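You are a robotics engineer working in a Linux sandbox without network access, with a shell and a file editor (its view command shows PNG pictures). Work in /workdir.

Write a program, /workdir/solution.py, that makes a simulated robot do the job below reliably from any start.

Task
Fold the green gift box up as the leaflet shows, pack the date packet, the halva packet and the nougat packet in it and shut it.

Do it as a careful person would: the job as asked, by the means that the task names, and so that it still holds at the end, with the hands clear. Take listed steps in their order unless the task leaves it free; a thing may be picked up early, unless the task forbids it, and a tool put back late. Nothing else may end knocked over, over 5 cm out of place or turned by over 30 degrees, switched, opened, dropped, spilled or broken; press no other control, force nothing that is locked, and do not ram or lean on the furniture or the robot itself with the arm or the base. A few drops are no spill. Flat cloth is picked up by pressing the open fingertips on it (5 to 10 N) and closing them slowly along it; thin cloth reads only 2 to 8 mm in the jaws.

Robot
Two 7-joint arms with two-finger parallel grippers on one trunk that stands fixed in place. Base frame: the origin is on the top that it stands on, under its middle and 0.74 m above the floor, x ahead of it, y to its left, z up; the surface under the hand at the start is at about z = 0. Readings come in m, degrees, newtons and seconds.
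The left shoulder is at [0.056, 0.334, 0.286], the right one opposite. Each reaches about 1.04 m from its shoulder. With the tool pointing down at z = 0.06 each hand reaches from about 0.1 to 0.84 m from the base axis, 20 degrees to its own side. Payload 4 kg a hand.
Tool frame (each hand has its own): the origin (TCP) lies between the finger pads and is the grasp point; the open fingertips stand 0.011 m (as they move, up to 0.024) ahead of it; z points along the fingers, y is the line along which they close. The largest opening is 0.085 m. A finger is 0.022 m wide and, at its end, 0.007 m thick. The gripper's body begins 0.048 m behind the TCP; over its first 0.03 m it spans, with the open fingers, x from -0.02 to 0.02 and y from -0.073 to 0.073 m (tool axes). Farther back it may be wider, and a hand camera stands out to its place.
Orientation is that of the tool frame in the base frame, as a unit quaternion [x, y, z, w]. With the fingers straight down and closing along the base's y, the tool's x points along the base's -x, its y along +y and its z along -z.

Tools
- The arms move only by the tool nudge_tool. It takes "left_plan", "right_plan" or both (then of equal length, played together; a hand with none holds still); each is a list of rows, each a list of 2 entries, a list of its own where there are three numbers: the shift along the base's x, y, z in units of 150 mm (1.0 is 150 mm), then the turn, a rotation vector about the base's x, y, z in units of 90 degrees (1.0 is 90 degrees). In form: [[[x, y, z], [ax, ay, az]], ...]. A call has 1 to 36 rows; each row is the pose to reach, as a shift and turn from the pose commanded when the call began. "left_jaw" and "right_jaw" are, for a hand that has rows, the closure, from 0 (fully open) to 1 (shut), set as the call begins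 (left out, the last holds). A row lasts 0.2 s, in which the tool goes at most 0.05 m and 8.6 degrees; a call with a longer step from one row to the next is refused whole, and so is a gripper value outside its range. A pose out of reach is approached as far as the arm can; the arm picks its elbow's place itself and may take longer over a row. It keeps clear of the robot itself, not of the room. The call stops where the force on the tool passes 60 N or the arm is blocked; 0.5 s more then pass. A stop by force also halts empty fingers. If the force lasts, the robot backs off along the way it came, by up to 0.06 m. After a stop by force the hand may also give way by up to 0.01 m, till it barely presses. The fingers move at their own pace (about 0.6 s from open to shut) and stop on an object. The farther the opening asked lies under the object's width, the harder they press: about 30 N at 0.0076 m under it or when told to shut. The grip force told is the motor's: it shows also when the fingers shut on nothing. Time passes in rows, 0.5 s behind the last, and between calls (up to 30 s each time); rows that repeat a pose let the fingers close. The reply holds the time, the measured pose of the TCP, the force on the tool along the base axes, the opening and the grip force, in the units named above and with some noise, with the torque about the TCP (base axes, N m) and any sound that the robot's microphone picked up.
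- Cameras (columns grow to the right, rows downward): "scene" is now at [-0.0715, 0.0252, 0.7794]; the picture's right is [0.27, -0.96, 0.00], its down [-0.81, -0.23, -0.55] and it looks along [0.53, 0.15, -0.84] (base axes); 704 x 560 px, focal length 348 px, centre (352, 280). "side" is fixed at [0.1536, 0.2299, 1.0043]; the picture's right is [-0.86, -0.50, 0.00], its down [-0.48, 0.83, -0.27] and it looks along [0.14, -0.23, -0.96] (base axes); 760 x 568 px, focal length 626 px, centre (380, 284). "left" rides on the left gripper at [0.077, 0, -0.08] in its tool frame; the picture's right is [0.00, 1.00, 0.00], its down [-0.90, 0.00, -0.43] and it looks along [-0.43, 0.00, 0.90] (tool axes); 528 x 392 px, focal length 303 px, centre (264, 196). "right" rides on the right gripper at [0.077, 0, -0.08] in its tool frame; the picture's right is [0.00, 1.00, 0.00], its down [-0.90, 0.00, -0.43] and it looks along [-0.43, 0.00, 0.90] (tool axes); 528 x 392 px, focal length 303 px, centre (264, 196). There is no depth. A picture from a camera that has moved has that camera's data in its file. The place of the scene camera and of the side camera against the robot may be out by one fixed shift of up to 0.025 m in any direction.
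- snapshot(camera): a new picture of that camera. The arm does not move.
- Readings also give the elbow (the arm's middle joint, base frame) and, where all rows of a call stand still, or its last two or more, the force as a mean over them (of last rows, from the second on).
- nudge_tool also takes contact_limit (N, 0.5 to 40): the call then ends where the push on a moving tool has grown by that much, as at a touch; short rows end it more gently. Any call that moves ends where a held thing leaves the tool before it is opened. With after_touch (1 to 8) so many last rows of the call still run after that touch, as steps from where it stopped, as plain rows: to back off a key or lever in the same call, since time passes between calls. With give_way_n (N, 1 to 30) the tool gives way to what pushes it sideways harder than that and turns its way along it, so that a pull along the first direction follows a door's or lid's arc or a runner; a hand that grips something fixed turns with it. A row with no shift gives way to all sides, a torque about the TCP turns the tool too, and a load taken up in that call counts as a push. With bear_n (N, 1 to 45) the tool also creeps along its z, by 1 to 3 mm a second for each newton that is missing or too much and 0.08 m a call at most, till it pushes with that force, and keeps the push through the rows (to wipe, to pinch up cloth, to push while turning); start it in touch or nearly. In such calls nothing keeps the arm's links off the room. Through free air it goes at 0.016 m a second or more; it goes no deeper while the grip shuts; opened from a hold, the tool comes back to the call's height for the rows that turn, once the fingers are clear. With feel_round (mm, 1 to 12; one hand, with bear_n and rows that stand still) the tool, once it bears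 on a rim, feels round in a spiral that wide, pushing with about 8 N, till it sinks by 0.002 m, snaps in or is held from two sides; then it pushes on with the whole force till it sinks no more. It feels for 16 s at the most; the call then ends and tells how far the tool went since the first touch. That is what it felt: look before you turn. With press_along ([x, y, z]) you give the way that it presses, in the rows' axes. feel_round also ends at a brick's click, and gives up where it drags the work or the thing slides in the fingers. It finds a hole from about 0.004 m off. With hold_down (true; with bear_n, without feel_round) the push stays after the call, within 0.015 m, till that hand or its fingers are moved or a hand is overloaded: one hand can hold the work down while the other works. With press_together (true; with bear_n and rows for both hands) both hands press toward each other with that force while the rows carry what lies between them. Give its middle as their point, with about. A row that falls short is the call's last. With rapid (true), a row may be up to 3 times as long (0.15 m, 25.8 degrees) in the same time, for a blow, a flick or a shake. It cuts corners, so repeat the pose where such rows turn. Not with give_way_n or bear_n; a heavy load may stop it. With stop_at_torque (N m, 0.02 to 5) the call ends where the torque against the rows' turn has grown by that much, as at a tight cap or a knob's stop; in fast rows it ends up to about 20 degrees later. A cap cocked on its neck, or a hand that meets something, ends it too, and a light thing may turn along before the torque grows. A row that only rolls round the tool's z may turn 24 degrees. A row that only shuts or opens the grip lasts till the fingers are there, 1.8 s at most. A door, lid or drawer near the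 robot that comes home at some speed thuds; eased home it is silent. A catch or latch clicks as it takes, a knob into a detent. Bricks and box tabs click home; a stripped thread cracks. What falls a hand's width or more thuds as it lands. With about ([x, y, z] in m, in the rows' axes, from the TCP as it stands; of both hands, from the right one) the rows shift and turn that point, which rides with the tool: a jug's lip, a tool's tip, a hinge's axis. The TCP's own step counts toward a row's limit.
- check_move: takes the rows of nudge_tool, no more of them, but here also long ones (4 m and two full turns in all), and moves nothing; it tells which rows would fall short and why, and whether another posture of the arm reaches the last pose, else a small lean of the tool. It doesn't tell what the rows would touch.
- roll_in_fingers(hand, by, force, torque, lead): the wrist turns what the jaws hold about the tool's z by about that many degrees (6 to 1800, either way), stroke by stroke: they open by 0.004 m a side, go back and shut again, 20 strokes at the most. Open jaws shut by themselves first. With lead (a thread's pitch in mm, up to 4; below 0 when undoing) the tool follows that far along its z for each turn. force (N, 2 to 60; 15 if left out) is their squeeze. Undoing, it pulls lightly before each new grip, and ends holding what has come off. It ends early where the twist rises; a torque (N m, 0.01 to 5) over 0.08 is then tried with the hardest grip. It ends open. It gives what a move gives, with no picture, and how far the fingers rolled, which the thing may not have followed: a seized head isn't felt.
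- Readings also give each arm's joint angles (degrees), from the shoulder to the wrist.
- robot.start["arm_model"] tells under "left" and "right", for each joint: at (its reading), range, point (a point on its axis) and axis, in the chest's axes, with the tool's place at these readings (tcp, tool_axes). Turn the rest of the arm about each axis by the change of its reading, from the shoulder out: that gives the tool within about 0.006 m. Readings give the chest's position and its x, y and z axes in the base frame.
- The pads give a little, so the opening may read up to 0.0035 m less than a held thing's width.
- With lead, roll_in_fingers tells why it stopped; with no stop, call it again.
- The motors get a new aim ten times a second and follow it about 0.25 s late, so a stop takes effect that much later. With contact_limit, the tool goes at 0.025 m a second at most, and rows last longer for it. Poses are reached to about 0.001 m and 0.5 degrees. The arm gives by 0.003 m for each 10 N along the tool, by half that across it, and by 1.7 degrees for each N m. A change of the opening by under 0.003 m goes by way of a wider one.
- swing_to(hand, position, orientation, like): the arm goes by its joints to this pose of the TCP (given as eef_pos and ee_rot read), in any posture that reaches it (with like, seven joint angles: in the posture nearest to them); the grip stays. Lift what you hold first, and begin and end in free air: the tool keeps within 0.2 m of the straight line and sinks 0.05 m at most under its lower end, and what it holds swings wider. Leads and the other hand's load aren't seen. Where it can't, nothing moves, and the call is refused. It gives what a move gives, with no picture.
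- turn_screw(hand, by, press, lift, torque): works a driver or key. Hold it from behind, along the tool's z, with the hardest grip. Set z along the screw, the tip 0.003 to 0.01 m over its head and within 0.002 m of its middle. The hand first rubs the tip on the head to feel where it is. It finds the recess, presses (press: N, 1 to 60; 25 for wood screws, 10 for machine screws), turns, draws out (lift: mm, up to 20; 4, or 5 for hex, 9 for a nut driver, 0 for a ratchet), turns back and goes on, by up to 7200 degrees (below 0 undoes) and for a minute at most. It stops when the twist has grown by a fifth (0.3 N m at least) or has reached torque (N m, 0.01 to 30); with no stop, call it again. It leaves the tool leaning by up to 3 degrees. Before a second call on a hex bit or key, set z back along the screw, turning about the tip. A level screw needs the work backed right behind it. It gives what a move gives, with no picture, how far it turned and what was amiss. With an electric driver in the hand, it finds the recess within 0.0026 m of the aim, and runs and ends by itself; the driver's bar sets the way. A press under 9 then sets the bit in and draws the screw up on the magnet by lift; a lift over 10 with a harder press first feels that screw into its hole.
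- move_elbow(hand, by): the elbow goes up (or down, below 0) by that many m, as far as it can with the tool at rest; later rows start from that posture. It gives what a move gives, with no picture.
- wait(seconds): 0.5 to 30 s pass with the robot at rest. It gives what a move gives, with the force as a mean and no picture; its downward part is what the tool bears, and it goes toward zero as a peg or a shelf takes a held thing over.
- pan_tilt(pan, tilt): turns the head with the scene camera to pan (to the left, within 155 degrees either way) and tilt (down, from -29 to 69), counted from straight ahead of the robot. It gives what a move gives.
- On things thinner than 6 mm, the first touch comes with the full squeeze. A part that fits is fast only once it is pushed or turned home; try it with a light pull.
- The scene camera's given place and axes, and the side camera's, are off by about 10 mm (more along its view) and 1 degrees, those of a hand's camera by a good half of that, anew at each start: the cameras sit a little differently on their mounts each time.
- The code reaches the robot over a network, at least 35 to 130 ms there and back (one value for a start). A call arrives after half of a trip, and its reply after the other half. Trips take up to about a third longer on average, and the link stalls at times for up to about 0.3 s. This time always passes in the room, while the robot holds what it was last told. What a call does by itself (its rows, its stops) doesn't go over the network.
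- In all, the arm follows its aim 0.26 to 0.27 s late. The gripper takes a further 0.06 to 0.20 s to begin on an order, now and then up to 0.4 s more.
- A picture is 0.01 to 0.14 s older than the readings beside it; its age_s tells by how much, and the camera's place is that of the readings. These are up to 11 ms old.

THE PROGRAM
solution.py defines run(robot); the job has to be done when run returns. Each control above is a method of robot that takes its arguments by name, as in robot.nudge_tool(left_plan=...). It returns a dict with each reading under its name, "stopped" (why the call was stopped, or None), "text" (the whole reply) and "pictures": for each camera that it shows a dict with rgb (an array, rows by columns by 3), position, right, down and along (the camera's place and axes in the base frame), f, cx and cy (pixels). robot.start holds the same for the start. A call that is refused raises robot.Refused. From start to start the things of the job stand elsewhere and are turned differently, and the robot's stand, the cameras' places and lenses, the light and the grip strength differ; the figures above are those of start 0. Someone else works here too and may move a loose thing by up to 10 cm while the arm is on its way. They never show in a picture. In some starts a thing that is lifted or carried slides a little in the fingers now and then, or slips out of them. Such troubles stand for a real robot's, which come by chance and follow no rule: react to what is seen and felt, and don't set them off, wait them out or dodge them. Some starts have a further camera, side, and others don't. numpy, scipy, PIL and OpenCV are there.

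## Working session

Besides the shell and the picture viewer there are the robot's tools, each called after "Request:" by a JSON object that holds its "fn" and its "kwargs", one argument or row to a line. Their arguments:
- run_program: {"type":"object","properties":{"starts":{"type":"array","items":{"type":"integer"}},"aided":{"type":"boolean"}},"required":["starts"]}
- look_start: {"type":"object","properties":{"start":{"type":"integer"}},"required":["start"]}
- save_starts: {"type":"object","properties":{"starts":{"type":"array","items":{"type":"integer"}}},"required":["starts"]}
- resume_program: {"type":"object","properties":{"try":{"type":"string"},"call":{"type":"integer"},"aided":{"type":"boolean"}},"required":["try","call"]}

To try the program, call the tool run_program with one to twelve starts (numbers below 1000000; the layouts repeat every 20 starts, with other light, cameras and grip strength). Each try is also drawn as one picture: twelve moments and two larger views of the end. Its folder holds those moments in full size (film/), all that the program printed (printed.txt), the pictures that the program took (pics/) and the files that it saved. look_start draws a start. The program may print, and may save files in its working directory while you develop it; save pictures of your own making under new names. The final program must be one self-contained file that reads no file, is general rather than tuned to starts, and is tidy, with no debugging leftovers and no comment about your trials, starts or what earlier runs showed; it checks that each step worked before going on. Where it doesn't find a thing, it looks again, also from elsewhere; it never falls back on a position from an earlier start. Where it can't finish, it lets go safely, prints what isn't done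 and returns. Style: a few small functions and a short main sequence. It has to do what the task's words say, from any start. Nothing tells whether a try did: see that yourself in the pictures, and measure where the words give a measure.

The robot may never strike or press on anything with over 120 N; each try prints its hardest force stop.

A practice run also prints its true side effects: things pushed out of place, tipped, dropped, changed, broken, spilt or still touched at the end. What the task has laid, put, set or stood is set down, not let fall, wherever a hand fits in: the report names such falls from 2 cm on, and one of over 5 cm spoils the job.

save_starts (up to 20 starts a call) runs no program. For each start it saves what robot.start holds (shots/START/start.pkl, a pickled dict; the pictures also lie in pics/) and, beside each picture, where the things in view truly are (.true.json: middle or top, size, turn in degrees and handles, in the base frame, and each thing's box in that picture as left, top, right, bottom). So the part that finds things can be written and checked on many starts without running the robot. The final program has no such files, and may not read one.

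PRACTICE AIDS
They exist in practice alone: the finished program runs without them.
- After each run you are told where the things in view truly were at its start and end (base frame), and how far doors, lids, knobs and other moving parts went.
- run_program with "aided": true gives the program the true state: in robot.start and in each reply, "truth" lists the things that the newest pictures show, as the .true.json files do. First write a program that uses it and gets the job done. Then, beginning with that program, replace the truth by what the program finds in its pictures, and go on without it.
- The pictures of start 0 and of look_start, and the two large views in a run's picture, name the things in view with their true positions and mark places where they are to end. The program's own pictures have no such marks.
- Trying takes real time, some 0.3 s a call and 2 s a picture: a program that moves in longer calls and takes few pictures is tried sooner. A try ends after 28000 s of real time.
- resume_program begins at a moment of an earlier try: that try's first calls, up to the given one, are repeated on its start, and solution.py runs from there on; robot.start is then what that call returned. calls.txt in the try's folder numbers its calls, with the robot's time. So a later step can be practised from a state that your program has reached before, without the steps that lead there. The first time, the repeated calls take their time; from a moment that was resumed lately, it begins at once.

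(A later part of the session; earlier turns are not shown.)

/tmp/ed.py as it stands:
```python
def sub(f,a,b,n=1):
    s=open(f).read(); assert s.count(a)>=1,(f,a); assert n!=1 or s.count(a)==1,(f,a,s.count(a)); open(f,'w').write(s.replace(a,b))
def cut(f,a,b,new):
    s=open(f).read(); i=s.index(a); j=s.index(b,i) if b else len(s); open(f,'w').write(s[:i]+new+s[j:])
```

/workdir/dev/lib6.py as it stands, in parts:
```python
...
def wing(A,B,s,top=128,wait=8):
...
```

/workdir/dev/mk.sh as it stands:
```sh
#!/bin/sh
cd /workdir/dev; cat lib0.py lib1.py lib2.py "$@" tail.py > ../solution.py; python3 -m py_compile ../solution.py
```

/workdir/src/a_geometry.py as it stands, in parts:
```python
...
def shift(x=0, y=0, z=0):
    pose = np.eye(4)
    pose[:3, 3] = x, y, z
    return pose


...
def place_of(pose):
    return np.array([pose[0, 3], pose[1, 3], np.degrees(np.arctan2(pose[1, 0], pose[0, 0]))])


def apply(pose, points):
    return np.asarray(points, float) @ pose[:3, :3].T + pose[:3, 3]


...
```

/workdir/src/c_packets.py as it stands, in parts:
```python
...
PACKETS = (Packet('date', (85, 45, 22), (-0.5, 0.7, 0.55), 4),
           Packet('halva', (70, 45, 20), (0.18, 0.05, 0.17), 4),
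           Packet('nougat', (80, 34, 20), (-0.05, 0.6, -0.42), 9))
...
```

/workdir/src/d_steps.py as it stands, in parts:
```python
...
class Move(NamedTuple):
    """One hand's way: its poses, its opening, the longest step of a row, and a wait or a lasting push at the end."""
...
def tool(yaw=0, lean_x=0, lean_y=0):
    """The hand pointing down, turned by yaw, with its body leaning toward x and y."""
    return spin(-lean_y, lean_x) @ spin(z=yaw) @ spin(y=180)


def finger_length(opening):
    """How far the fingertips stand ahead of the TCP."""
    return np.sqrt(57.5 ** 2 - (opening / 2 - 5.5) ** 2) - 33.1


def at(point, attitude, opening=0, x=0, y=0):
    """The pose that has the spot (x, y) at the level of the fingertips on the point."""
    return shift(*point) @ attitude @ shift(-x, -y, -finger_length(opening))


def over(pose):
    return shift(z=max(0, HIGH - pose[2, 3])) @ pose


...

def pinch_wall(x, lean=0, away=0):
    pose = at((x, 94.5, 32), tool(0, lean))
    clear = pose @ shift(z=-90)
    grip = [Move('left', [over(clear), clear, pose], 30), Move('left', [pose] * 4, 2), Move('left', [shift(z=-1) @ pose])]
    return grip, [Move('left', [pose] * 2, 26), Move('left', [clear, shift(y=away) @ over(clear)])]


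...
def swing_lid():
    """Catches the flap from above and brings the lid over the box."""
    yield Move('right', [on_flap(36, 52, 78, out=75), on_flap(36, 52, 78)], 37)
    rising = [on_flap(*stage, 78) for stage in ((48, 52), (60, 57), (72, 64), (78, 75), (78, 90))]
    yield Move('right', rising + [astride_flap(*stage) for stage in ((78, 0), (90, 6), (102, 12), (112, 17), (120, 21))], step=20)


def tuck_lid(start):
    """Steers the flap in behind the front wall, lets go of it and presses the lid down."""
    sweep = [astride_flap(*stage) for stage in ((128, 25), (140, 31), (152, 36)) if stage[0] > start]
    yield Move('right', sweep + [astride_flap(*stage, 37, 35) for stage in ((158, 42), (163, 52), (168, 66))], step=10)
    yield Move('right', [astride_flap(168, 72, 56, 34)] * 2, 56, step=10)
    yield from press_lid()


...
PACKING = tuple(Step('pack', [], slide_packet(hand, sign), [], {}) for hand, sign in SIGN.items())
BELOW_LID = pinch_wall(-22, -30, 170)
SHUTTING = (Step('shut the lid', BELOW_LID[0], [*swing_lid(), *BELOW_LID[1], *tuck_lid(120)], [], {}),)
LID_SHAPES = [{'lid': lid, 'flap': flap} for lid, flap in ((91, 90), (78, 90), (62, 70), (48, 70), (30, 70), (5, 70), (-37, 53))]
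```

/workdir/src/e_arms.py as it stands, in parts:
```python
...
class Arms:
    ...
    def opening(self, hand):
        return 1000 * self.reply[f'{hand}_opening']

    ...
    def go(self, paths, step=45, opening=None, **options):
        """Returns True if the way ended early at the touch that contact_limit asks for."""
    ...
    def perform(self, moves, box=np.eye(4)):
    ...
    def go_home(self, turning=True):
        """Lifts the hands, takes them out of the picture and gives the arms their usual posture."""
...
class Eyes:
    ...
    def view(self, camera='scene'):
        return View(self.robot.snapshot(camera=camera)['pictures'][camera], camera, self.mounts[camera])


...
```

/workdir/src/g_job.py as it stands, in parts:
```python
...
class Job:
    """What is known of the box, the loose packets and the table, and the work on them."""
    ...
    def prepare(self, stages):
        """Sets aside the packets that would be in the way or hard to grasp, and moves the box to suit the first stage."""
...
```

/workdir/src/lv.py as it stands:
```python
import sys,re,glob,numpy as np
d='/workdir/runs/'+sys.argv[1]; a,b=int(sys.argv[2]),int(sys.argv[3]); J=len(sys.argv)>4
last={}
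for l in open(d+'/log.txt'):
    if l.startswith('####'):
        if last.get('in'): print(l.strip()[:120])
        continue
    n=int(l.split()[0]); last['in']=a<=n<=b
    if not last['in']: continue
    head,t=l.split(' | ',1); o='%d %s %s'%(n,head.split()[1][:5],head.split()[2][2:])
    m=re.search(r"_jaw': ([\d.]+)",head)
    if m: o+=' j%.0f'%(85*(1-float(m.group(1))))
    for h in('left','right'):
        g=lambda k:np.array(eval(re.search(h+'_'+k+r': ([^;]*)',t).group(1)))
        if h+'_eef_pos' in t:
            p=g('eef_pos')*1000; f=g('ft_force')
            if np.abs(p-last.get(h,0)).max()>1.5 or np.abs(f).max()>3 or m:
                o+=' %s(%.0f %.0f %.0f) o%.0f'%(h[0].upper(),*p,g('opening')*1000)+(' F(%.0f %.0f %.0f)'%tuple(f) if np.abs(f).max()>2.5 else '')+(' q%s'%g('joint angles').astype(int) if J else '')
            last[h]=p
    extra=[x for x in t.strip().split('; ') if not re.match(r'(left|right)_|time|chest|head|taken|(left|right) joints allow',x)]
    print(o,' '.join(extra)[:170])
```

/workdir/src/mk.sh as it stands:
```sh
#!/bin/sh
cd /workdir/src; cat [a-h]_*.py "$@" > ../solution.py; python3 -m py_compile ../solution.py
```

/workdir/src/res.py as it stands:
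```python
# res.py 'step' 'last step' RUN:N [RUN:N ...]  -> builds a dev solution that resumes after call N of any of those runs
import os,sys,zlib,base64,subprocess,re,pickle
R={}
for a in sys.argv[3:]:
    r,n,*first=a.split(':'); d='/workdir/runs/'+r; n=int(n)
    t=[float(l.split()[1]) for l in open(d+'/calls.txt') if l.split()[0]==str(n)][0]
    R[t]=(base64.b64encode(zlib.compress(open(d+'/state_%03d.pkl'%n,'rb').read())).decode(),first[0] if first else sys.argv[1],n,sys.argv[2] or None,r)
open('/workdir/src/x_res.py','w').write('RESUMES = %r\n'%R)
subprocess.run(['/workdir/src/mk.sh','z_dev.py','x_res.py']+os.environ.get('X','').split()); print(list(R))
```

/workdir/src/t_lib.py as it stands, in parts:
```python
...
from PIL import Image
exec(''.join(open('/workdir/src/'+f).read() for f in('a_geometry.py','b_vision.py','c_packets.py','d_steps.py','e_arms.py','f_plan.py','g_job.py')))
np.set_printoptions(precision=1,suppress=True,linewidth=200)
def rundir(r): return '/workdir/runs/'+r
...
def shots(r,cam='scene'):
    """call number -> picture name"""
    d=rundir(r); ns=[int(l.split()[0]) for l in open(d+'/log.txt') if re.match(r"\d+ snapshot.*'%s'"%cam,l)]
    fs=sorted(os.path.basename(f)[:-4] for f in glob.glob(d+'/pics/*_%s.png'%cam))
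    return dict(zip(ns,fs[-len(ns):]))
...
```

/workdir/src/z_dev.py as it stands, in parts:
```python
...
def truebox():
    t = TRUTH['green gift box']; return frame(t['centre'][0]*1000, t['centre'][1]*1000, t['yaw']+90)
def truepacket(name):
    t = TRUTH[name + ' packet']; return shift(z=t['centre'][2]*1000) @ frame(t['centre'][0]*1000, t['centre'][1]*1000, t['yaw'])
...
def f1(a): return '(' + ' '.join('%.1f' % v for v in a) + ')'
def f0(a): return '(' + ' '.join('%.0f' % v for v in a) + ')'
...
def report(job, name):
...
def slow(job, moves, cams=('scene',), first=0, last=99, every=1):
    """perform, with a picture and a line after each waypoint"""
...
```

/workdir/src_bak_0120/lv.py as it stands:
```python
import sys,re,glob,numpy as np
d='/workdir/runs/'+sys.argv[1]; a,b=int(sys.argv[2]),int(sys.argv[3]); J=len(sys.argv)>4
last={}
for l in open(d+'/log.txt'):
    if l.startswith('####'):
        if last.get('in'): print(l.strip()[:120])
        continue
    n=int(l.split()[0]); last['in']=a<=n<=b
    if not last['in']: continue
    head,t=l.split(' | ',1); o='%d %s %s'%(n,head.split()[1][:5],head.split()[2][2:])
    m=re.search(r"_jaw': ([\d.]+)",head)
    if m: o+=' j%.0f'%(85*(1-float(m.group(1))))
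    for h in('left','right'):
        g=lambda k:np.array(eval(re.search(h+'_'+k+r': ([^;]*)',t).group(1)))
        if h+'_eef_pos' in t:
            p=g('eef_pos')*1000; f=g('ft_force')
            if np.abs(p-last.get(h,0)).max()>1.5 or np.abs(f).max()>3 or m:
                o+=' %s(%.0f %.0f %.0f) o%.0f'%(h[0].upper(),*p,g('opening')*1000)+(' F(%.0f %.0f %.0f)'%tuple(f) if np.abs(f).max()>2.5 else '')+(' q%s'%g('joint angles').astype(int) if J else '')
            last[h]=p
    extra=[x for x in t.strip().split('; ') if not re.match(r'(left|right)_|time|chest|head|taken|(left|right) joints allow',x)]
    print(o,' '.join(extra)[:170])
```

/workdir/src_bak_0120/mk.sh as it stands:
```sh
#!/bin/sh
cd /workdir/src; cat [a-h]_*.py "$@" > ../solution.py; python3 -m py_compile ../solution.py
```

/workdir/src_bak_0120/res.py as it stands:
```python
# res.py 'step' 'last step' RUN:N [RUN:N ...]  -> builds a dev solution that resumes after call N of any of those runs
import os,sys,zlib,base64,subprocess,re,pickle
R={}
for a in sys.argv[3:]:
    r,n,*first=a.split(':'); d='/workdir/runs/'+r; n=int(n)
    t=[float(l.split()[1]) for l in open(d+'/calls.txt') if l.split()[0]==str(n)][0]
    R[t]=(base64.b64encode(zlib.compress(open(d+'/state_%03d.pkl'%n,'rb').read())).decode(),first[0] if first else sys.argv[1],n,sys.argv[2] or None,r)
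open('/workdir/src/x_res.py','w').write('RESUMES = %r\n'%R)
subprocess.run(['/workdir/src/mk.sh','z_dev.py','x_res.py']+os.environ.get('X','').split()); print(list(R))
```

View /workdir/v/sh.png

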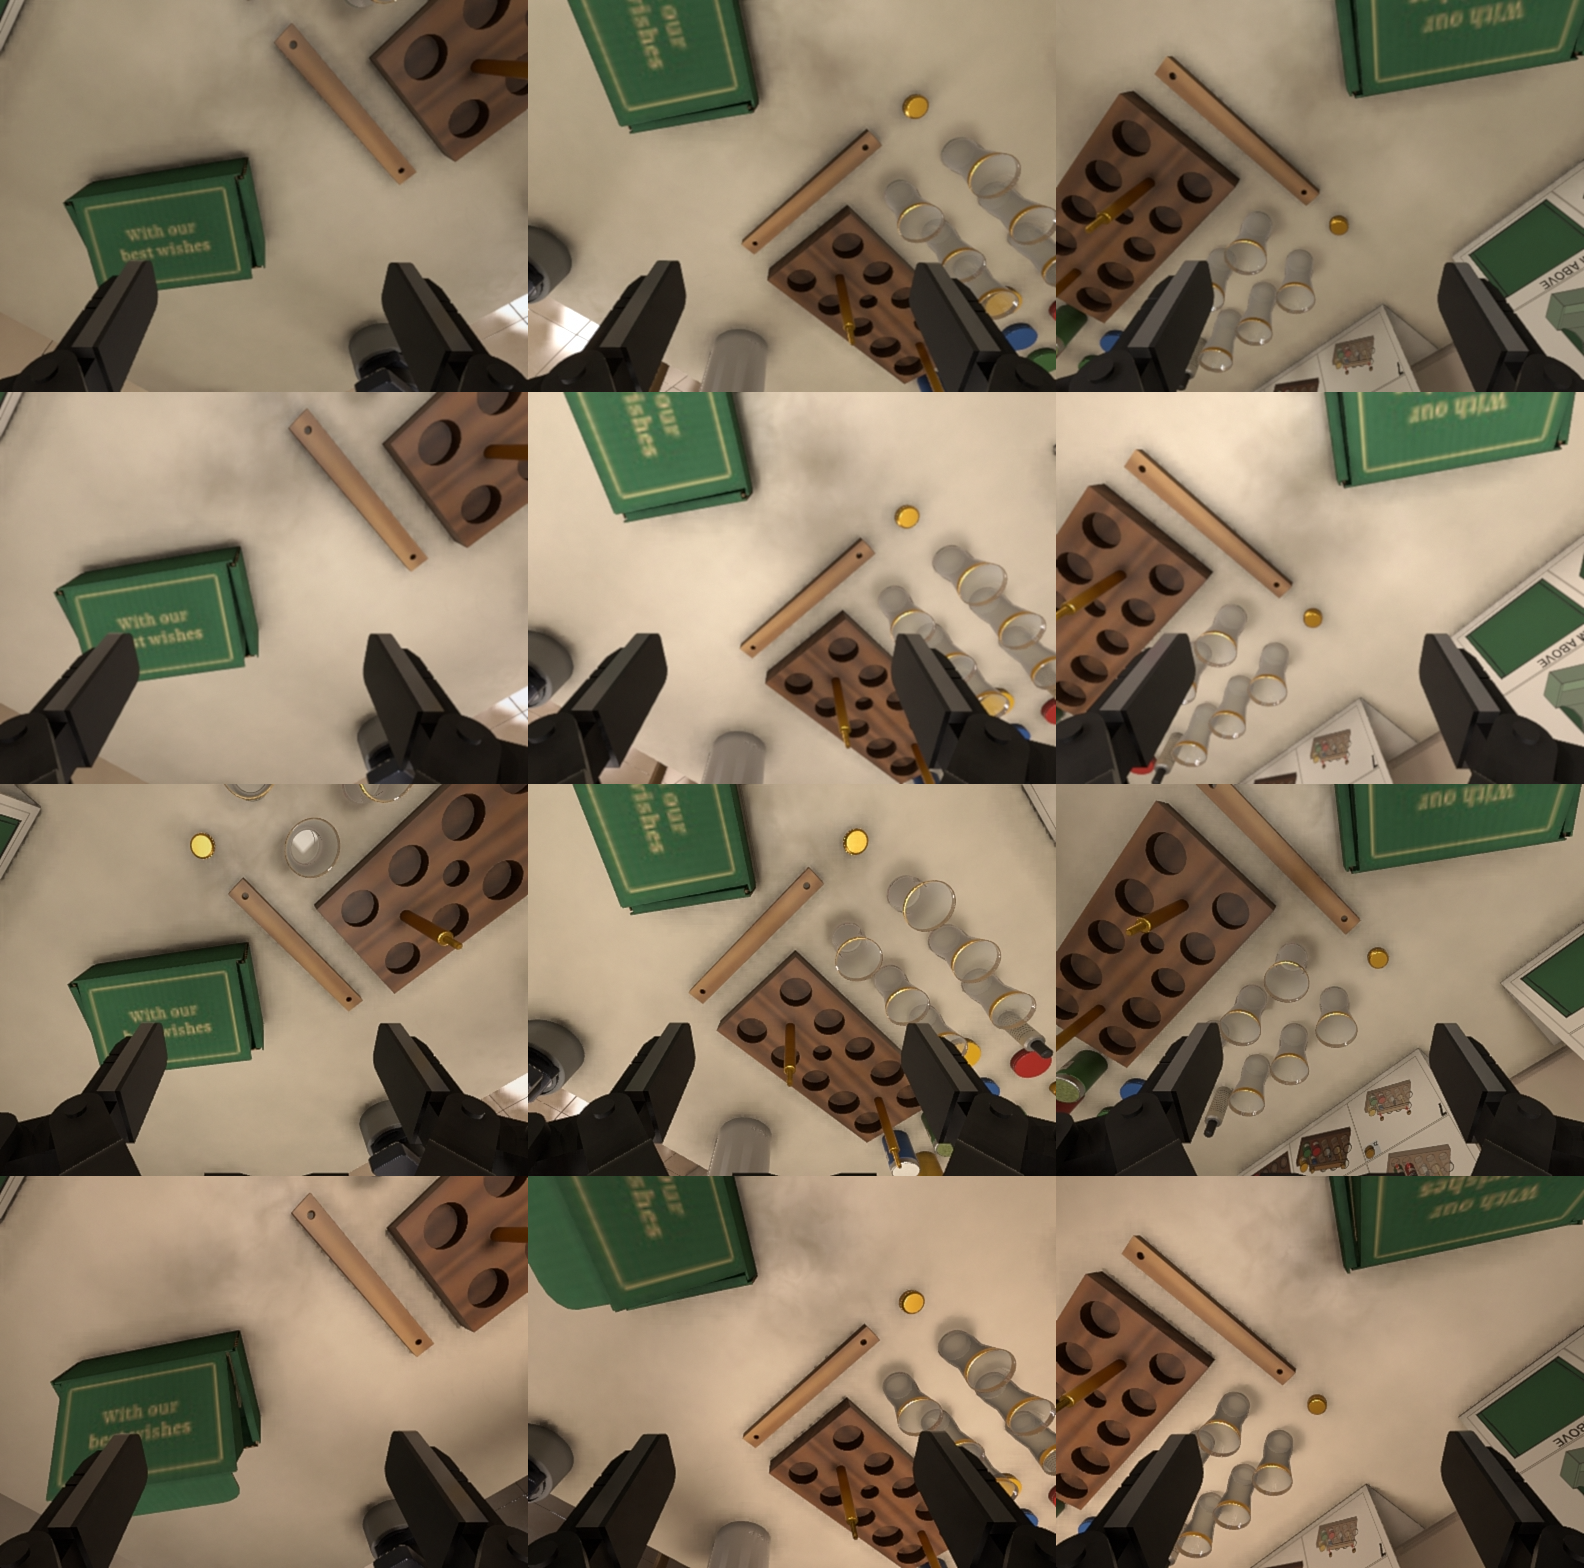

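```bash
cd /workdir/runs; for r in 063_start42 063_start54 063_start56 065_start60 065_start64 065_start68 065_start69 065_start79; do echo $r; grep -E '^#### .* pack the' $r/log.txt | cut -c6-140; done; cd ../src; python3 lv.py 065_start60 300 314 | cut -c1-120;  python3 lv.py 065_start60 352 362 | cut -c1-120
```

```text
063_start42
359 t850 pack the date packet: (348 101 -18) e(-1.9 -2.9 0.2)  (0) c4 d(8 56 -179)
385 t892 pack the halva packet: (348 101 -18) e(-1.7 -2.9 0.4)  (0) c4 d(8 56 -179) h(7 -49 -1)
407 t930 pack the nougat packet: (348 101 -18) e(-1.8 -2.8 0.3)  (0) c4 d(7 58 -179) h(7 -53 -2) n(5 3 179)
063_start54
403 t971 pack the date packet: (302 161 -19) e(-2.2 -4.0 0.9) l=-35 (0) c4 d(6 57 -179)
428 t1008 pack the halva packet: (302 161 -19) e(-2.2 -3.9 0.8)  (0) c4 d(6 57 -179) h(6 -48 -2)
449 t1040 pack the nougat packet: (302 161 -19) e(-2.2 -3.7 0.6)  (0) c4 d(6 63 180) h(7 -56 -2) n(7 3 179)
063_start56
323 t793 pack the date packet: (305 113 -20) e(-2.2 -3.0 0.4)  (0) c4 d(8 57 -179)
349 t836 pack the halva packet: (306 113 -21) e(-3.5 -2.9 0.8)  (0) c4 d(8 57 -179) h(5 -50 178)
387 t901 pack the nougat packet: (306 113 -21) e(-3.1 -3.0 0.6)  (0) c4 d(9 58 180) h(5 -52 178) n(8 3 -1)
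065_start60
319 t794 pack the date packet: (302 107 -19) e(-2.2 -1.1 0.1)  (0) c4 d(7 54 1)
345 t837 pack the halva packet: (302 107 -19) e(-2.2 -1.2 0.1)  (0) c4 d(7 54 1) h(6 -52 -1)
366 t873 pack the nougat packet: (303 107 -19) e(-2.2 -1.2 0.2)  (0) c4 d(7 62 0) h(7 -57 -1) n(6 2 179)
065_start64
365 t884 pack the date packet: (314 121 -12) e(0.2 -2.5 0.7)  (0) c4 d(3 55 1)
391 t925 pack the halva packet: (314 121 -12) e(0.1 -2.4 0.7)  (0) c4 d(3 55 1) h(1 -53 -2)
412 t958 pack the nougat packet: (314 121 -12) e(0.2 -2.4 0.7)  (0) c4 d(3 56 -0) h(1 -53 -2) n(4 2 -1)
065_start68
396 t943 pack the date packet: (330 103 -10) e(-1.1 -0.2 -0.2)  (0) c4 d(4 52 1)
423 t988 pack the halva packet: (330 103 -10) e(-1.1 -0.1 -0.3)  (0) c4 d(4 52 1) h(4 -54 179)
445 t1023 pack the nougat packet: (330 103 -10) e(-1.0 -0.1 -0.2)  (0) c4 d(4 57 1) h(5 -57 179) n(5 -1 -180)
065_start69
388 t918 pack the date packet: (363 107 -19) e(-2.0 -2.7 0.3)  (0) c4 d(7 56 1)
413 t958 pack the halva packet: (363 107 -19) e(-2.0 -2.7 0.3)  (0) c4 d(7 56 1) h(6 -50 178)
434 t990 pack the nougat packet: (363 107 -19) e(-2.0 -2.6 0.2)  (0) c4 d(7 63 1) h(6 -56 179) n(6 3 0)
065_start79
326 t789 pack the date packet: (345 81 -11) e(-2.2 -0.8 0.7)  (0) c4 d(8 54 0)
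352 t831 pack the halva packet: (345 81 -11) e(-2.2 -0.8 0.7)  (0) c4 d(8 54 0) h(9 -52 -1)
373 t872 pack the nougat packet: (345 81 -11) e(-2.2 -0.8 0.7)  (0) c4 d(7 61 1) h(9 -58 -1) n(10 2 -1)
300 nudge 762.5 j36 L(484 315 27) o45 R(330 -250 251) o40 
#### grip date left 0.86 (0.0 0.0 0.0)
301 nudge 763.9 L(484 316 117) o45 
302 nudge 764.8 L(480 313 117) o45 
303 nudge 766.4 L(366 352 116) o45 
304 nudge 768.0 L(340 241 114) o45 
305 nudge 769.8 L(315 130 115) o45 
306 nudge 770.6 
307 nudge 775.0 L(315 132 30) o45 stopped in row 10 (left hand): the force on the tool changed by as much as was asked t
308 nudge 776.5 j50 L(316 132 30) o50 R(330 -250 251) o40 
309 nudge 778.3 L(315 129 116) o50 
310 nudge 779.8 j4 L(303 92 107) o3 R(330 -250 251) o40 
311 nudge 781.6 L(302 93 32) o3 
312 nudge 784.2 L(310 115 33) o3 
313 nudge 785.3 L(308 114 111) o3 
314 nudge 786.7 L(308 113 246) o3 
352 nudge 848.7 j25 L(165 -127 33) o34 R(330 -249 250) o4 
#### grip nougat left 0.90 (1.1 0.3 0.0)
353 nudge 850.1 L(166 -128 123) o34 
354 nudge 850.9 L(180 -127 124) o34 
355 nudge 852.8 L(243 -9 123) o34 
356 nudge 854.6 L(305 107 121) o34 
357 nudge 855.4 
358 nudge 859.8 L(305 107 36) o34 stopped in row 10 (left hand): the force on the tool changed by as much as was asked t
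359 nudge 861.5 j39 L(306 107 36) o39 R(330 -249 250) o4 
360 nudge 863.3 L(309 106 122) o39 
361 nudge 864.6 L(308 106 245) o39 
362 nudge 869.2 L(350 519 252) o39 
```

```bash
cd /workdir/src; for a in 063_start42:407 063_start56:387 065_start64:412 065_start68:445 063_start54:449 065_start69:434 065_start79:373; do r=${a%:*}; n=${a#*:}; echo $r; python3 lv.py $r $((n-10)) $((n-5)) | cut -c1-75; done; grep -E '^(358|359|360) ' ../runs/065_start60/log.txt | cut -c1-420
```

```text
063_start42
397 nudge 911.4 L(350 100 124) o34 R(330 -250 250) o3 
398 nudge 912.2 
399 nudge 916.6 L(349 101 35) o34 stopped in row 10 (left hand): the force 
400 nudge 918.0 j39 L(350 101 35) o39 R(330 -250 250) o3 
401 nudge 919.8 L(351 99 122) o39 
402 nudge 921.0 L(353 95 246) o39 
063_start56
377 nudge 884.3 L(350 520 250) o49 R(310 110 121) o34 
378 nudge 885.1 
379 nudge 889.6 R(310 111 35) o34 stopped in row 10 (right hand): the force
380 nudge 891.2 j39 L(350 520 250) o49 R(310 111 35) o39 
381 nudge 893.1 R(310 110 122) o39 
382 nudge 894.3 R(310 110 245) o39 
065_start64
402 nudge 941.7 L(350 520 250) o4 R(318 120 123) o34 
403 nudge 942.5 
404 nudge 946.7 R(318 121 42) o34 stopped in row 10 (right hand): the force
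405 nudge 948.3 j39 L(350 520 250) o4 R(318 121 42) o39 
406 nudge 950.1 R(317 121 122) o39 
407 nudge 951.3 R(317 120 245) o39 
065_start68
435 nudge 1007.2 L(350 520 250) o3 R(336 102 121) o34 
436 nudge 1008.0 
437 nudge 1012.5 R(334 102 35) o34 stopped in row 10 (right hand): the forc
438 nudge 1014.0 j39 L(350 520 250) o3 R(334 102 35) o38 
439 nudge 1016.0 R(336 102 123) o38 
440 nudge 1017.3 R(335 101 246) o38 
063_start54
439 nudge 1024.0 L(350 520 250) o4 R(305 160 122) o34 stops so far: 1, the 
440 nudge 1024.8 stops so far: 1, the hardest at 60 N
441 nudge 1029.2 R(306 159 36) o34 stops so far: 1, the hardest at 60 N sto
442 nudge 1031.2 j39 L(350 520 250) o4 R(306 159 36) o39 stops so far: 1, t
443 nudge 1032.9 R(305 160 122) o39 stops so far: 1, the hardest at 60 N
444 nudge 1034.1 R(306 160 246) o39 stops so far: 1, the hardest at 60 N
065_start69
424 nudge 973.9 L(350 520 250) o26 R(367 106 122) o34 
425 nudge 974.7 
426 nudge 979.1 R(367 106 34) o34 stopped in row 10 (right hand): the force
427 nudge 980.7 j39 L(350 520 250) o26 R(367 106 34) o39 
428 nudge 982.5 R(366 105 122) o39 
429 nudge 983.7 R(366 106 246) o39 
065_start79
363 nudge 851.3 L(350 81 122) o34 R(330 -250 250) o3 
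364 nudge 852.2 
365 nudge 856.6 L(350 81 34) o34 stopped in row 10 (left hand): the force o
366 nudge 858.2 j39 L(350 81 34) o39 R(330 -250 250) o3 
367 nudge 860.1 L(349 80 122) o39 
368 nudge 861.3 L(347 84 245) o39 
358 nudge_tool t=859.8 {'contact_limit': 3} | time: 859.8; left_eef_pos: [0.3049, 0.1069, 0.0362]; left_ee_rot: [0.17, 0.985, 0.0, 0.002]; left_ft_force: [-0.8, -0.3, 0.6]; left_wrist_torque: [0.01, 0.01, -0.02]; left_opening: 0.0339; left_gripper_force: 22.6; left_joint angles: [6.0, 45.7, -52.5, 126.8, 62.7, 39.9, 95.3]; left_elbow: [0.3575, 0.3059, 0.5831]; right_eef_pos: [0.3302, -0.249, 0.2502]; right_ee_rot: [0
359 nudge_tool t=861.5 {'left_jaw': 0.5411764705882354} | time: 861.5; left_eef_pos: [0.3055, 0.1069, 0.0363]; left_ee_rot: [0.17, 0.985, 0.0, 0.002]; left_ft_force: [0.1, 0.4, 0.1]; left_mean force: [0.05, -0.04, 0.0]; left_wrist_torque: [-0.01, 0.0, -0.04]; left_opening: 0.0394; left_gripper_force: 0.0; left_joint angles: [6.0, 45.8, -52.5, 126.7, 62.6, 39.9, 95.4]; left_elbow: [0.3575, 0.3059, 0.5831]; right_eef_p
360 nudge_tool t=863.3 {} | time: 863.3; left_eef_pos: [0.309, 0.1061, 0.1224]; left_ee_rot: [0.166, 0.986, -0.001, 0.003]; left_ft_force: [0.5, 0.6, -0.5]; left_wrist_torque: [-0.01, 0.02, 0.01]; left_opening: 0.0394; left_gripper_force: 0.0; left_joint angles: [-4.0, 37.5, -66.7, 121.4, 45.8, 51.6, 109.2]; left_elbow: [0.3112, 0.3574, 0.6217]; right_eef_pos: [0.3302, -0.249, 0.2502]; right_ee_rot: [0.924, 0.382, 0.
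```

```bash
cd /workdir/runs; grep -E '^#### [0-9]+ t' 065_start68/log.txt | cut -c6-170; grep -hE '^#### [0-9]+ t.*wing' 065_start6[049]/log.txt 065_start79/log.txt | cut -c6-120; cd ../src; cat > /tmp/sh4.py <<'EOF'
exec(open('/workdir/src/t_lib.py').read())
r='065_start68'; sh=shots(r,'right'); ks=[k for k in sh if k>469][:3]; ss=shots(r); 
ims=[cv2.imread(f'{rundir(r)}/pics/{sh[k]}.png') for k in ks]
a=cv2.resize(ims[0][130:360,30:290],(780,690),interpolation=cv2.INTER_CUBIC); b=cv2.resize(ims[1][0:150,0:260],(780,450),interpolation=cv2.INTER_CUBIC); c=cv2.resize(ims[2][0:100,268:528],(780,240),interpolation=cv2.INTER_CUBIC)
im=np.hstack([a,np.vstack([b,c])]); cv2.imwrite('/workdir/v/sh.png',np.clip((im/255.)**.6*255,0,255).astype(np.uint8))
EOF
python3 /tmp/sh4.py
```

```text
37 t76 look at the table: (303 119 -17) e(-1.2 1.2 -0.1)  () c0 
106 t254 raise the front wall: (276 115 -0) e(-1.5 1.2 -0.7) fw=91 lfe=-28 rfe=-28 (43 801 1862 9913) c0 
134 t334 raise the back wall: (275 115 -0) e(-1.2 1.5 -0.6) bw=85 l=-36 lbe=-29 rbe=-29 (61 939 1597 11516) c0 
165 t430 left ears in: (347 39 -28) e(-1.3 0.0 -0.1) bw=81 fw=87 lbe=88 lfe=90 (352 439 541 10640) c0 
201 t532 right ears in: (346 101 -9) e(-0.6 0.4 -0.3) bw=86 fw=91 rbe=90 rfe=86 (124 239 394 10445) c0 
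230 t598 right side: (346 101 -9) e(-1.0 0.6 -0.2) rfe=90 riw=88 row=90 rwt=92 (57 729 1513 9012) c2 
262 t667 left side: (345 101 -9) e(-1.8 0.3 0.6) liw=86 low=90 lwt=93 (67 663 1139 8024) c4 
298 t752 left wing: (348 93 -1) e(-1.0 4.1 0.3) llw=93 riw=90 rwt=89 (228 444 484 7612) c4 
335 t835 right wing: (331 102 -10) e(-2.1 -0.7 0.7) rlw=93 (157 455 659 7248) c4 
354 t872 flap: (330 103 -10) e(-2.0 -0.2 -0.3) tf=53 (149 588 618 6669) c4 
396 t943 pack the date packet: (330 103 -10) e(-1.1 -0.2 -0.2)  (0) c4 d(4 52 1)
423 t988 pack the halva packet: (330 103 -10) e(-1.1 -0.1 -0.3)  (0) c4 d(4 52 1) h(4 -54 179)
445 t1023 pack the nougat packet: (330 103 -10) e(-1.0 -0.1 -0.2)  (0) c4 d(4 57 1) h(5 -57 179) n(5 -1 -180)
247 t649 left wing: (305 106 -19) e(-1.5 -1.4 0.6) llw=93 (437 851 831 10641) c4 
274 t712 right wing: (303 106 -19) e(-2.1 -1.3 -0.0) rlw=94 (597 1042 1331 9966) c4 
283 t722 left wing: (362 144 -2) e(-0.8 -1.6 1.1) llw=92 (28 338 348 8519) c4 
320 t803 right wing: (315 120 -11) e(-0.0 -2.6 0.9) rlw=92 (236 594 794 8252) c4 
307 t759 left wing: (408 174 6) e(-1.1 2.2 1.6) llw=94 (179 428 493 6782) c4 
344 t842 right wing: (362 105 -19) e(-1.8 -2.9 -0.2) rlw=92 (176 455 666 6818) c4 
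244 t626 left wing: (378 98 -1) e(-1.6 -0.0 0.4) llw=93 (93 502 565 8587) c4 
281 t707 right wing: (346 83 -10) e(-1.9 -1.0 0.2) rlw=92 (301 620 829 8254) c4 
```

View /workdir/v/sh.png

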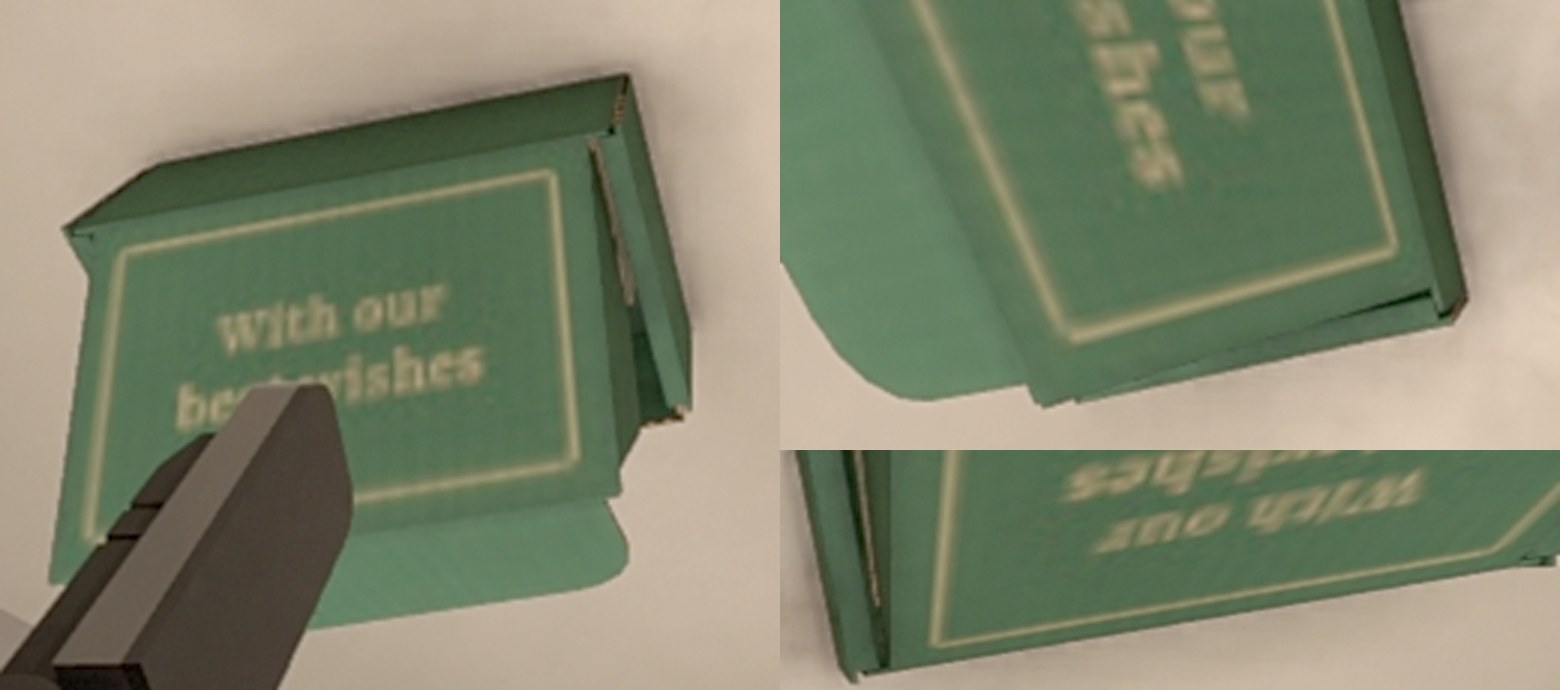

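```bash
cd /workdir/src; cat > x4.py <<'EOF'
def shut(job):
    step, = SHUTTING
    job.prepare([SHUTTING]); report(job, 'ready'); job.arms.perform(step.hold, job.box)
    slow(job, step.work, ('scene', 'right'), 6); job.arms.go_home(); job.eyes.view()
Job.shut = shut
EOF
X=x4.py python3 res.py 'shut the lid' 'shut the lid' 065_start68:445
```

```text
[1024.1]
```

Request:
{"fn": "resume_program", "kwargs": {
  "try": "065_start68",
  "call": 445,
  "aided": true
}}

```text
start 68: the program ran to its end; ended at 1128 s after 72 calls; force stops 1, the hardest at 60 N; side effects: none; picture: runs/066_start68/film.png
truly, at the start (base frame, m): green gift box middle [0.302, 0.12, 0.002], turned -107.0 degrees; date packet middle [0.56, 0.331, 0.011], turned 52.0 degrees; green gift box inside top [0.306, 0.119, 0.003], turned -107.0 degrees; halva packet middle [0.492, -0.132, 0.01], turned -163.0 degrees; nougat packet middle [0.304, -0.137, 0.01], turned 34.0 degrees; green gift box right lid wing middle [0.438, -0.035, 0.002], turned to 0.0 degrees (shut 90.0, open 0.0); brass thumb nut middle [0.495, -0.205, 0.007], turned 0.0 degrees; tea glass middle [0.42, -0.28, 0.038], turned 0.0 degrees; green gift box right back ear middle [0.349, -0.021, 0.002], turned to 0.0 degrees (shut 90.0, open 0.0); green gift box left wall top middle [0.349, 0.273, 0.002], turned to 0.0 degrees (shut 90.0, open 0.0); green gift box left inner wall middle [0.358, 0.303, 0.002], turned to 0.0 degrees (shut 90.0, open 0.0); green gift box left outer wall middle [0.339, 0.242, 0.002], turned to -0.0 degrees (shut 90.0, open 0.0); tea glass middle [0.5, -0.285, 0.038], turned 0.0 degrees; wooden handle bar middle [0.335, -0.2, 0.007], turned 0.0 degrees; green gift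 box left back ear middle [0.42, 0.21, 0.002], turned to 0.0 degrees (shut 90.0, open 0.0); green gift box lid middle [0.469, 0.068, 0.002], turned to -0.0 degrees (shut 90.0, open 0.0)
truly, at the end (base frame, m): green gift box middle [0.266, 0.01, 0.003], turned -24.0 degrees; date packet middle [0.57, 0.261, 0.011], turned 90.0 degrees; green gift box inside top [0.267, 0.013, 0.005], turned -24.0 degrees; halva packet middle [0.582, -0.159, 0.01], turned -157.0 degrees; nougat packet middle [0.367, 0.062, 0.018], turned -180.0 degrees; green gift box front wall middle [0.239, -0.052, 0.032], turned to 71.6 degrees (shut 90.0, open 0.0); green gift box left front ear middle [0.126, -0.009, 0.029], turned to -15.5 degrees (shut 90.0, open 0.0); green gift box back wall middle [0.301, 0.09, 0.006], turned to 10.3 degrees (shut 90.0, open 0.0); green gift box left outer wall middle [0.149, 0.061, 0.003], turned to 0.3 degrees (shut 90.0, open 0.0); green gift box left back ear middle [0.19, 0.137, 0.006], turned to 0.4 degrees (shut 90.0, open 0.0); green gift box left inner wall middle [0.09, 0.087, 0.004], turned to -0.0 degrees (shut 90.0, open 0.0); green gift box left wall top middle [0.119, 0.074, 0.003], turned to -0.0 degrees (shut 90.0, open 0.0); green gift box left lid wing middle [0.237, 0.213, 0.007], turned to 0.6 degrees (shut 90.0, open 0.0); green gift box right front ear middle [0.346, -0.106, 0.029], turned to -15.6 degrees (shut 90.0, open 0.0); green gift box lid middle [0.336, 0.168, 0.007], turned to -12.1 degrees (shut 90.0, open 0.0); green gift box right outer wall middle [0.382, -0.042, 0.003], turned to 0.3 degrees (shut 90.0, open 0.0)
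truly, parts that move: green gift box right lid wing turns from 90 (shut) to 0 (open) degrees: 0 at the start, -2.1 to 1.2 on the way, 1.1 at the end; green gift box right back ear turns from 90 (shut) to 0 (open) degrees: 0 at the start, 0 to 0.8 on the way, -0 at the end; green gift box left wall top turns from 90 (shut) to 0 (open) degrees: 0 at the start, 0 to 0 on the way, -0 at the end; green gift box left inner wall turns from 90 (shut) to 0 (open) degrees: 0 at the start, 0 to 0 on the way, -0 at the end; green gift box left outer wall turns from 90 (shut) to 0 (open) degrees: -0 at the start, -0 to 1.3 on the way, 0.3 at the end; green gift box left back ear turns from 90 (shut) to 0 (open) degrees: 0 at the start, -0.1 to 0.4 on the way, 0.4 at the end; green gift box lid turns from 90 (shut) to 0 (open) degrees: -0 at the start, -39.8 to 12.2 on the way, -12.1 at the end; green gift box right inner wall turns from 90 (shut) to 0 (open) degrees: 0 at the start, 0 to 1.1 on the way, 0.6 at the end
stopped in row 18 (right hand): the force on the tool passed its limit at 60 N (the readings are from after the stop); the commanded pose is now the measured one; trying again
476 t1084 ready: (229 69 18) e(16.5 -67.3 47.7) bw=10 fw=72 l=-12 lfe=-16 rfe=-16 () c0 
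7 c488 tip (73 -35 177) F (-0 0 -0) e (16.5 -67.3 47.7) 
8 c491 tip (68 -34 160) F (-1 -0 0) e (16.5 -67.3 47.7) 
9 c494 tip (48 -34 156) F (1 -0 -1) e (16.5 -67.3 47.7) 
10 c497 tip (29 -35 150) F (0 -0 0) e (16.5 -67.3 47.7) 
11 c500 tip (14 -35 142) F (-0 0 0) e (16.5 -67.3 47.7) 
12 c503 tip (4 -35 134) F (1 1 -0) e (16.5 -67.3 47.7) 
13 c506 tip (-22 94 32) F (1 0 -0) e (16.5 -67.3 47.7) 
14 c509 tip (-22 94 32) F (-0 1 0) e (16.5 -67.3 47.7) 
15 c512 tip (-68 94 110) F (-0 -0 0) e (16.5 -67.3 47.7) 
Stopped: a hand cannot get where it should. Not done: shut the lid.
```

```bash
cd /workdir/src; cat > /tmp/e1.py <<'EOF'
exec(open('/tmp/ed.py').read())
sub('d_steps.py','''def pinch_wall(x, lean=0, away=0):
    pose = at((x, 94.5, 32), tool(0, lean))
    clear = pose @ shift(z=-90)
    grip = [Move('left', [over(clear), clear, pose], 30), Move('left', [pose] * 4, 2), Move('left', [shift(z=-1) @ pose])]
    return grip, [Move('left', [pose] * 2, 26), Move('left', [clear, shift(y=away) @ over(clear)])]
''','''def pinch_wall(x):
    pose = at((x, 94.5, 32), tool())
    clear = shift(z=90) @ pose
    grip = [Move('left', [over(clear), clear, pose], 30), Move('left', [pose] * 4, 2), Move('left', [shift(z=-1) @ pose])]
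    return grip, [Move('left', [pose] * 2, 26), Move('left', [over(clear)])]


def press_rim():
    """Two fingertips bear on the outer edge of the side's top, clear of the lid and its wing."""
    pose = at((0, 92.5, 64), tool(-90, 0, 22), 50, x=-11)
    clear = pose @ shift(z=-25)
    return [Move('left', [over(clear), clear], 50), Move('left', [pose], push=12)], [Move('left', [clear, over(clear)])]
''')
cut('d_steps.py','BELOW_LID = ','LID_SHAPES','''SHUTTING = (step('shut the lid', press_rim(), [*swing_lid(), *tuck_lid(120)], {}),)
''')
EOF
python3 /tmp/e1.py; python3 - <<'EOF'
exec(open('/workdir/src/t_lib.py').read())
p=press_rim()[0][1].path[0]; print(p); print(apply(p,[(80,0,-50),(-11,0,finger_length(50)),(11,0,finger_length(50)),(-38,0,-70),(38,0,-70)]))
EOF
```

```text
[[ -0.    1.    0.   -0. ]
 [  0.9   0.   -0.4 110.6]
 [ -0.4  -0.   -0.9  79.3]
 [  0.    0.    0.    1. ]]
[[ -0.  203.5  95.7]
 [  0.   92.5  64. ]
 [ -0.  112.9  55.8]
 [  0.  101.6 158.5]
 [ -0.  172.  130. ]]
```

```bash
cd /workdir/src; sed -i 's/tool(-90, 0, 22), 50/tool(270, 0, 22), 50/' d_steps.py; cat > x4.py <<'EOF'
def where(job, hand, tag):
    job.eyes.view(); job.eyes.view(hand)
    print(tag, job.arms.robot.n, 'o%.1f' % job.arms.opening(hand), ' '.join(p.name[0] + f1(place_of(np.linalg.inv(truebox()) @ truepacket(p.name))[:2]) for p in PACKETS), f0(apply(np.linalg.inv(truebox()) @ job.arms.pose(hand), (0, 0, finger_length(34)))))
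def set_down(self, hand, packet, height):
    above = self.arms.aims[hand]
    self.arms.go({hand: [shift(z=height - 3 - above[2, 3]) @ above]}, 10, contact_limit=3)
    where(self, hand, 'down')
    self.arms.go({hand: [self.arms.aims[hand]] * 3}, opening=packet.size[1] + 5)
    where(self, hand, 'open')
    self.arms.go({hand: [above]}, 15)
    where(self, hand, 'up')
Job.set_down = set_down
def shut(job):
    step, = SHUTTING
    job.prepare([SHUTTING]); report(job, 'ready'); job.arms.perform(step.hold, job.box)
    slow(job, step.work, ('scene',), 9); job.arms.go_home(); job.eyes.view()
Job.shut = shut
EOF
X=x4.py python3 res.py 'pack the nougat packet' 'shut the lid' 065_start79:352; python3 t_plan.py 0 14 17 | cut -c1-220
```

```text
[831.7]
 0 [296. 107.  -3.] | [285 100   0] 1.1 | [375  60 -18] 1.4 | [315 100   0] 1.4 | [345  80  -9] 1.2 | = 0.0 | = 0.0 | = 0.0 | [330  60  -9] 1.1 10s
14 [325. 358. -26.] | [300 240  36] 4.3 | [390 260 -18] 2.9 | [300 300   9] 1.6 | [315 280   0] 1.1 | [315 280   9] 1.1 | [315 160  -9] 4.8 | = 0.0 | [300 160 -18] 1.1
      block halva right -0.0 -> [170.  60. -60.] 0.6 then 0.0 9s
17 [266. 274. -24.] | [270 160  27] 2.2 | [360 220 -27] 3.4 | [360 240 -18] 1.1 | [360 200 -18] 1.2 | [345 180   0] 1.2 | [315 120  -9] 1.3 | = 0.0 | = 0.9
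      block date left -0.2 -> [ 110. -100.   60.] 1.3 then 0.2
      awk16 halva right -0.0 -> [ 90.  80. -90.] 2.5 then 0.1
      awk2 nougat right 1.5 -> [170. -20. -60.] 0.1 then -0.0 9s
```

Request:
{"fn": "resume_program", "kwargs": {
  "try": "065_start79",
  "call": 352,
  "aided": true
}}

```text
start 79: the program ran to its end; ended at 1179 s after 200 calls; force stops 0; side effects: none; picture: runs/067_start79/film.png
truly, at the start (base frame, m): green gift box middle [0.325, 0.076, 0.002], turned -101.0 degrees; date packet middle [0.524, 0.32, 0.011], turned 23.0 degrees; green gift box inside top [0.329, 0.075, 0.003], turned -101.0 degrees; halva packet middle [0.538, -0.119, 0.01], turned -51.0 degrees; nougat packet middle [0.098, -0.124, 0.01], turned 121.0 degrees; green gift box left back ear middle [0.433, 0.178, 0.002], turned to 0.0 degrees (shut 90.0, open 0.0); green gift box left lid wing middle [0.518, 0.148, 0.002], turned to 0.0 degrees (shut 90.0, open 0.0); green gift box left inner wall middle [0.362, 0.264, 0.002], turned to 0.0 degrees (shut 90.0, open 0.0); green gift box left wall top middle [0.356, 0.232, 0.002], turned to 0.0 degrees (shut 90.0, open 0.0); box leaflet middle [0.709, 0.115, 0.143], turned -86.0 degrees; green gift box left outer wall middle [0.349, 0.201, 0.002], turned to -0.0 degrees (shut 90.0, open 0.0); green gift box right back ear middle [0.386, -0.06, 0.002], turned to 0.0 degrees (shut 90.0, open 0.0); green gift box right outer wall middle [0.3, -0.049, 0.002], turned to -0.0 degrees (shut 90.0, open 0.0); green gift box right wall top middle [0.294, -0.081, 0.002], turned to 0.0 degrees (shut 90.0, open 0.0); green gift box right inner wall middle [0.287, -0.112, 0.002], turned to 0.0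 degrees (shut 90.0, open 0.0); green gift box right lid wing middle [0.476, -0.065, 0.002], turned to 0.0 degrees (shut 90.0, open 0.0)
truly, at the end (base frame, m): green gift box middle [0.318, 0.112, 0.002], turned -34.0 degrees; date packet middle [0.542, 0.343, 0.011], turned -9.0 degrees; green gift box inside top [0.32, 0.115, 0.003], turned -34.0 degrees; halva packet middle [0.337, 0.06, 0.013], turned -27.0 degrees; nougat packet middle [0.376, 0.085, 0.022], turned -34.0 degrees; tea glass middle [0.42, -0.28, 0.038], turned 0.0 degrees; wooden handle bar middle [0.335, -0.2, 0.007], turned 0.0 degrees; tea glass middle [0.422, -0.36, 0.038], turned 0.0 degrees; tea glass middle [0.5, -0.285, 0.038], turned 0.0 degrees; wooden tea carrier middle [0.29, -0.405, 0.065], turned -90.0 degrees; green gift box tuck flap middle [0.415, 0.254, 0.164], turned to 0.1 degrees (shut 90.0, open 0.0); green gift box left lid wing middle [0.299, 0.277, 0.098], turned to 0.7 degrees (shut 90.0, open 0.0); brass thumb nut middle [0.495, -0.205, 0.007], turned 0.0 degrees; tea glass middle [0.502, -0.365, 0.038], turned 0.0 degrees; tea glass middle [0.42, -0.44, 0.038], turned 0.0 degrees; green gift box right front ear middle [0.372, -0.023, 0.019], turned to -4.3 degrees (shut 90.0, open 0.0)
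truly, parts that move: green gift box left back ear turns from 90 (shut) to 0 (open) degrees: 0 at the start, 0 to 1.3 on the way, 1.1 at the end; green gift box left lid wing turns from 90 (shut) to 0 (open) degrees: 0 at the start, 0 to 0.9 on the way, 0.7 at the end; green gift box left inner wall turns from 90 (shut) to 0 (open) degrees: 0 at the start, -0.1 to 0 on the way, 0 at the end; green gift box left wall top turns from 90 (shut) to 0 (open) degrees: 0 at the start, -0.1 to 0.2 on the way, 0.2 at the end; green gift box left outer wall turns from 90 (shut) to 0 (open) degrees: -0 at the start, -0 to 2.3 on the way, 0.4 at the end; green gift box right back ear turns from 90 (shut) to 0 (open) degrees: 0 at the start, -4.4 to 1.4 on the way, 0.7 at the end; green gift box right outer wall turns from 90 (shut) to 0 (open) degrees: -0 at the start, -15.7 to 1.1 on the way, -0 at the end; green gift box right wall top turns from 90 (shut) to 0 (open) degrees: 0 at the start, 0 to 1.4 on the way, 1.1 at the end
  354 grip nougat left 0.90 (1.4 0.3 0.0)
down 367 o34.0 d(338.9 -99.8) h(-31.5 -44.7) n(6.5 -63.9) (6 -61 31)
open 370 o38.9 d(338.9 -99.8) h(-31.5 -44.7) n(11.0 -64.1) (6 -62 31)
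up 373 o38.9 d(338.9 -99.8) h(-31.5 -44.7) n(11.0 -64.1) (5 -62 99)
  379 search nougat (375 61 155)
the fingers met something above the nougat packet; trying again
the fingers met something above the nougat packet; trying again
the fingers met something above the nougat packet; trying again
the fingers met something above the nougat packet; trying again
the fingers met something above the nougat packet; trying again
the fingers met something above the nougat packet; trying again
the fingers met something above the nougat packet; trying again
the fingers met something above the nougat packet; trying again
the fingers met something above the nougat packet; trying again
the fingers met something above the nougat packet; trying again
Stopped: the box cannot be got ready. Not done: pack the nougat packet, shut the lid.
```

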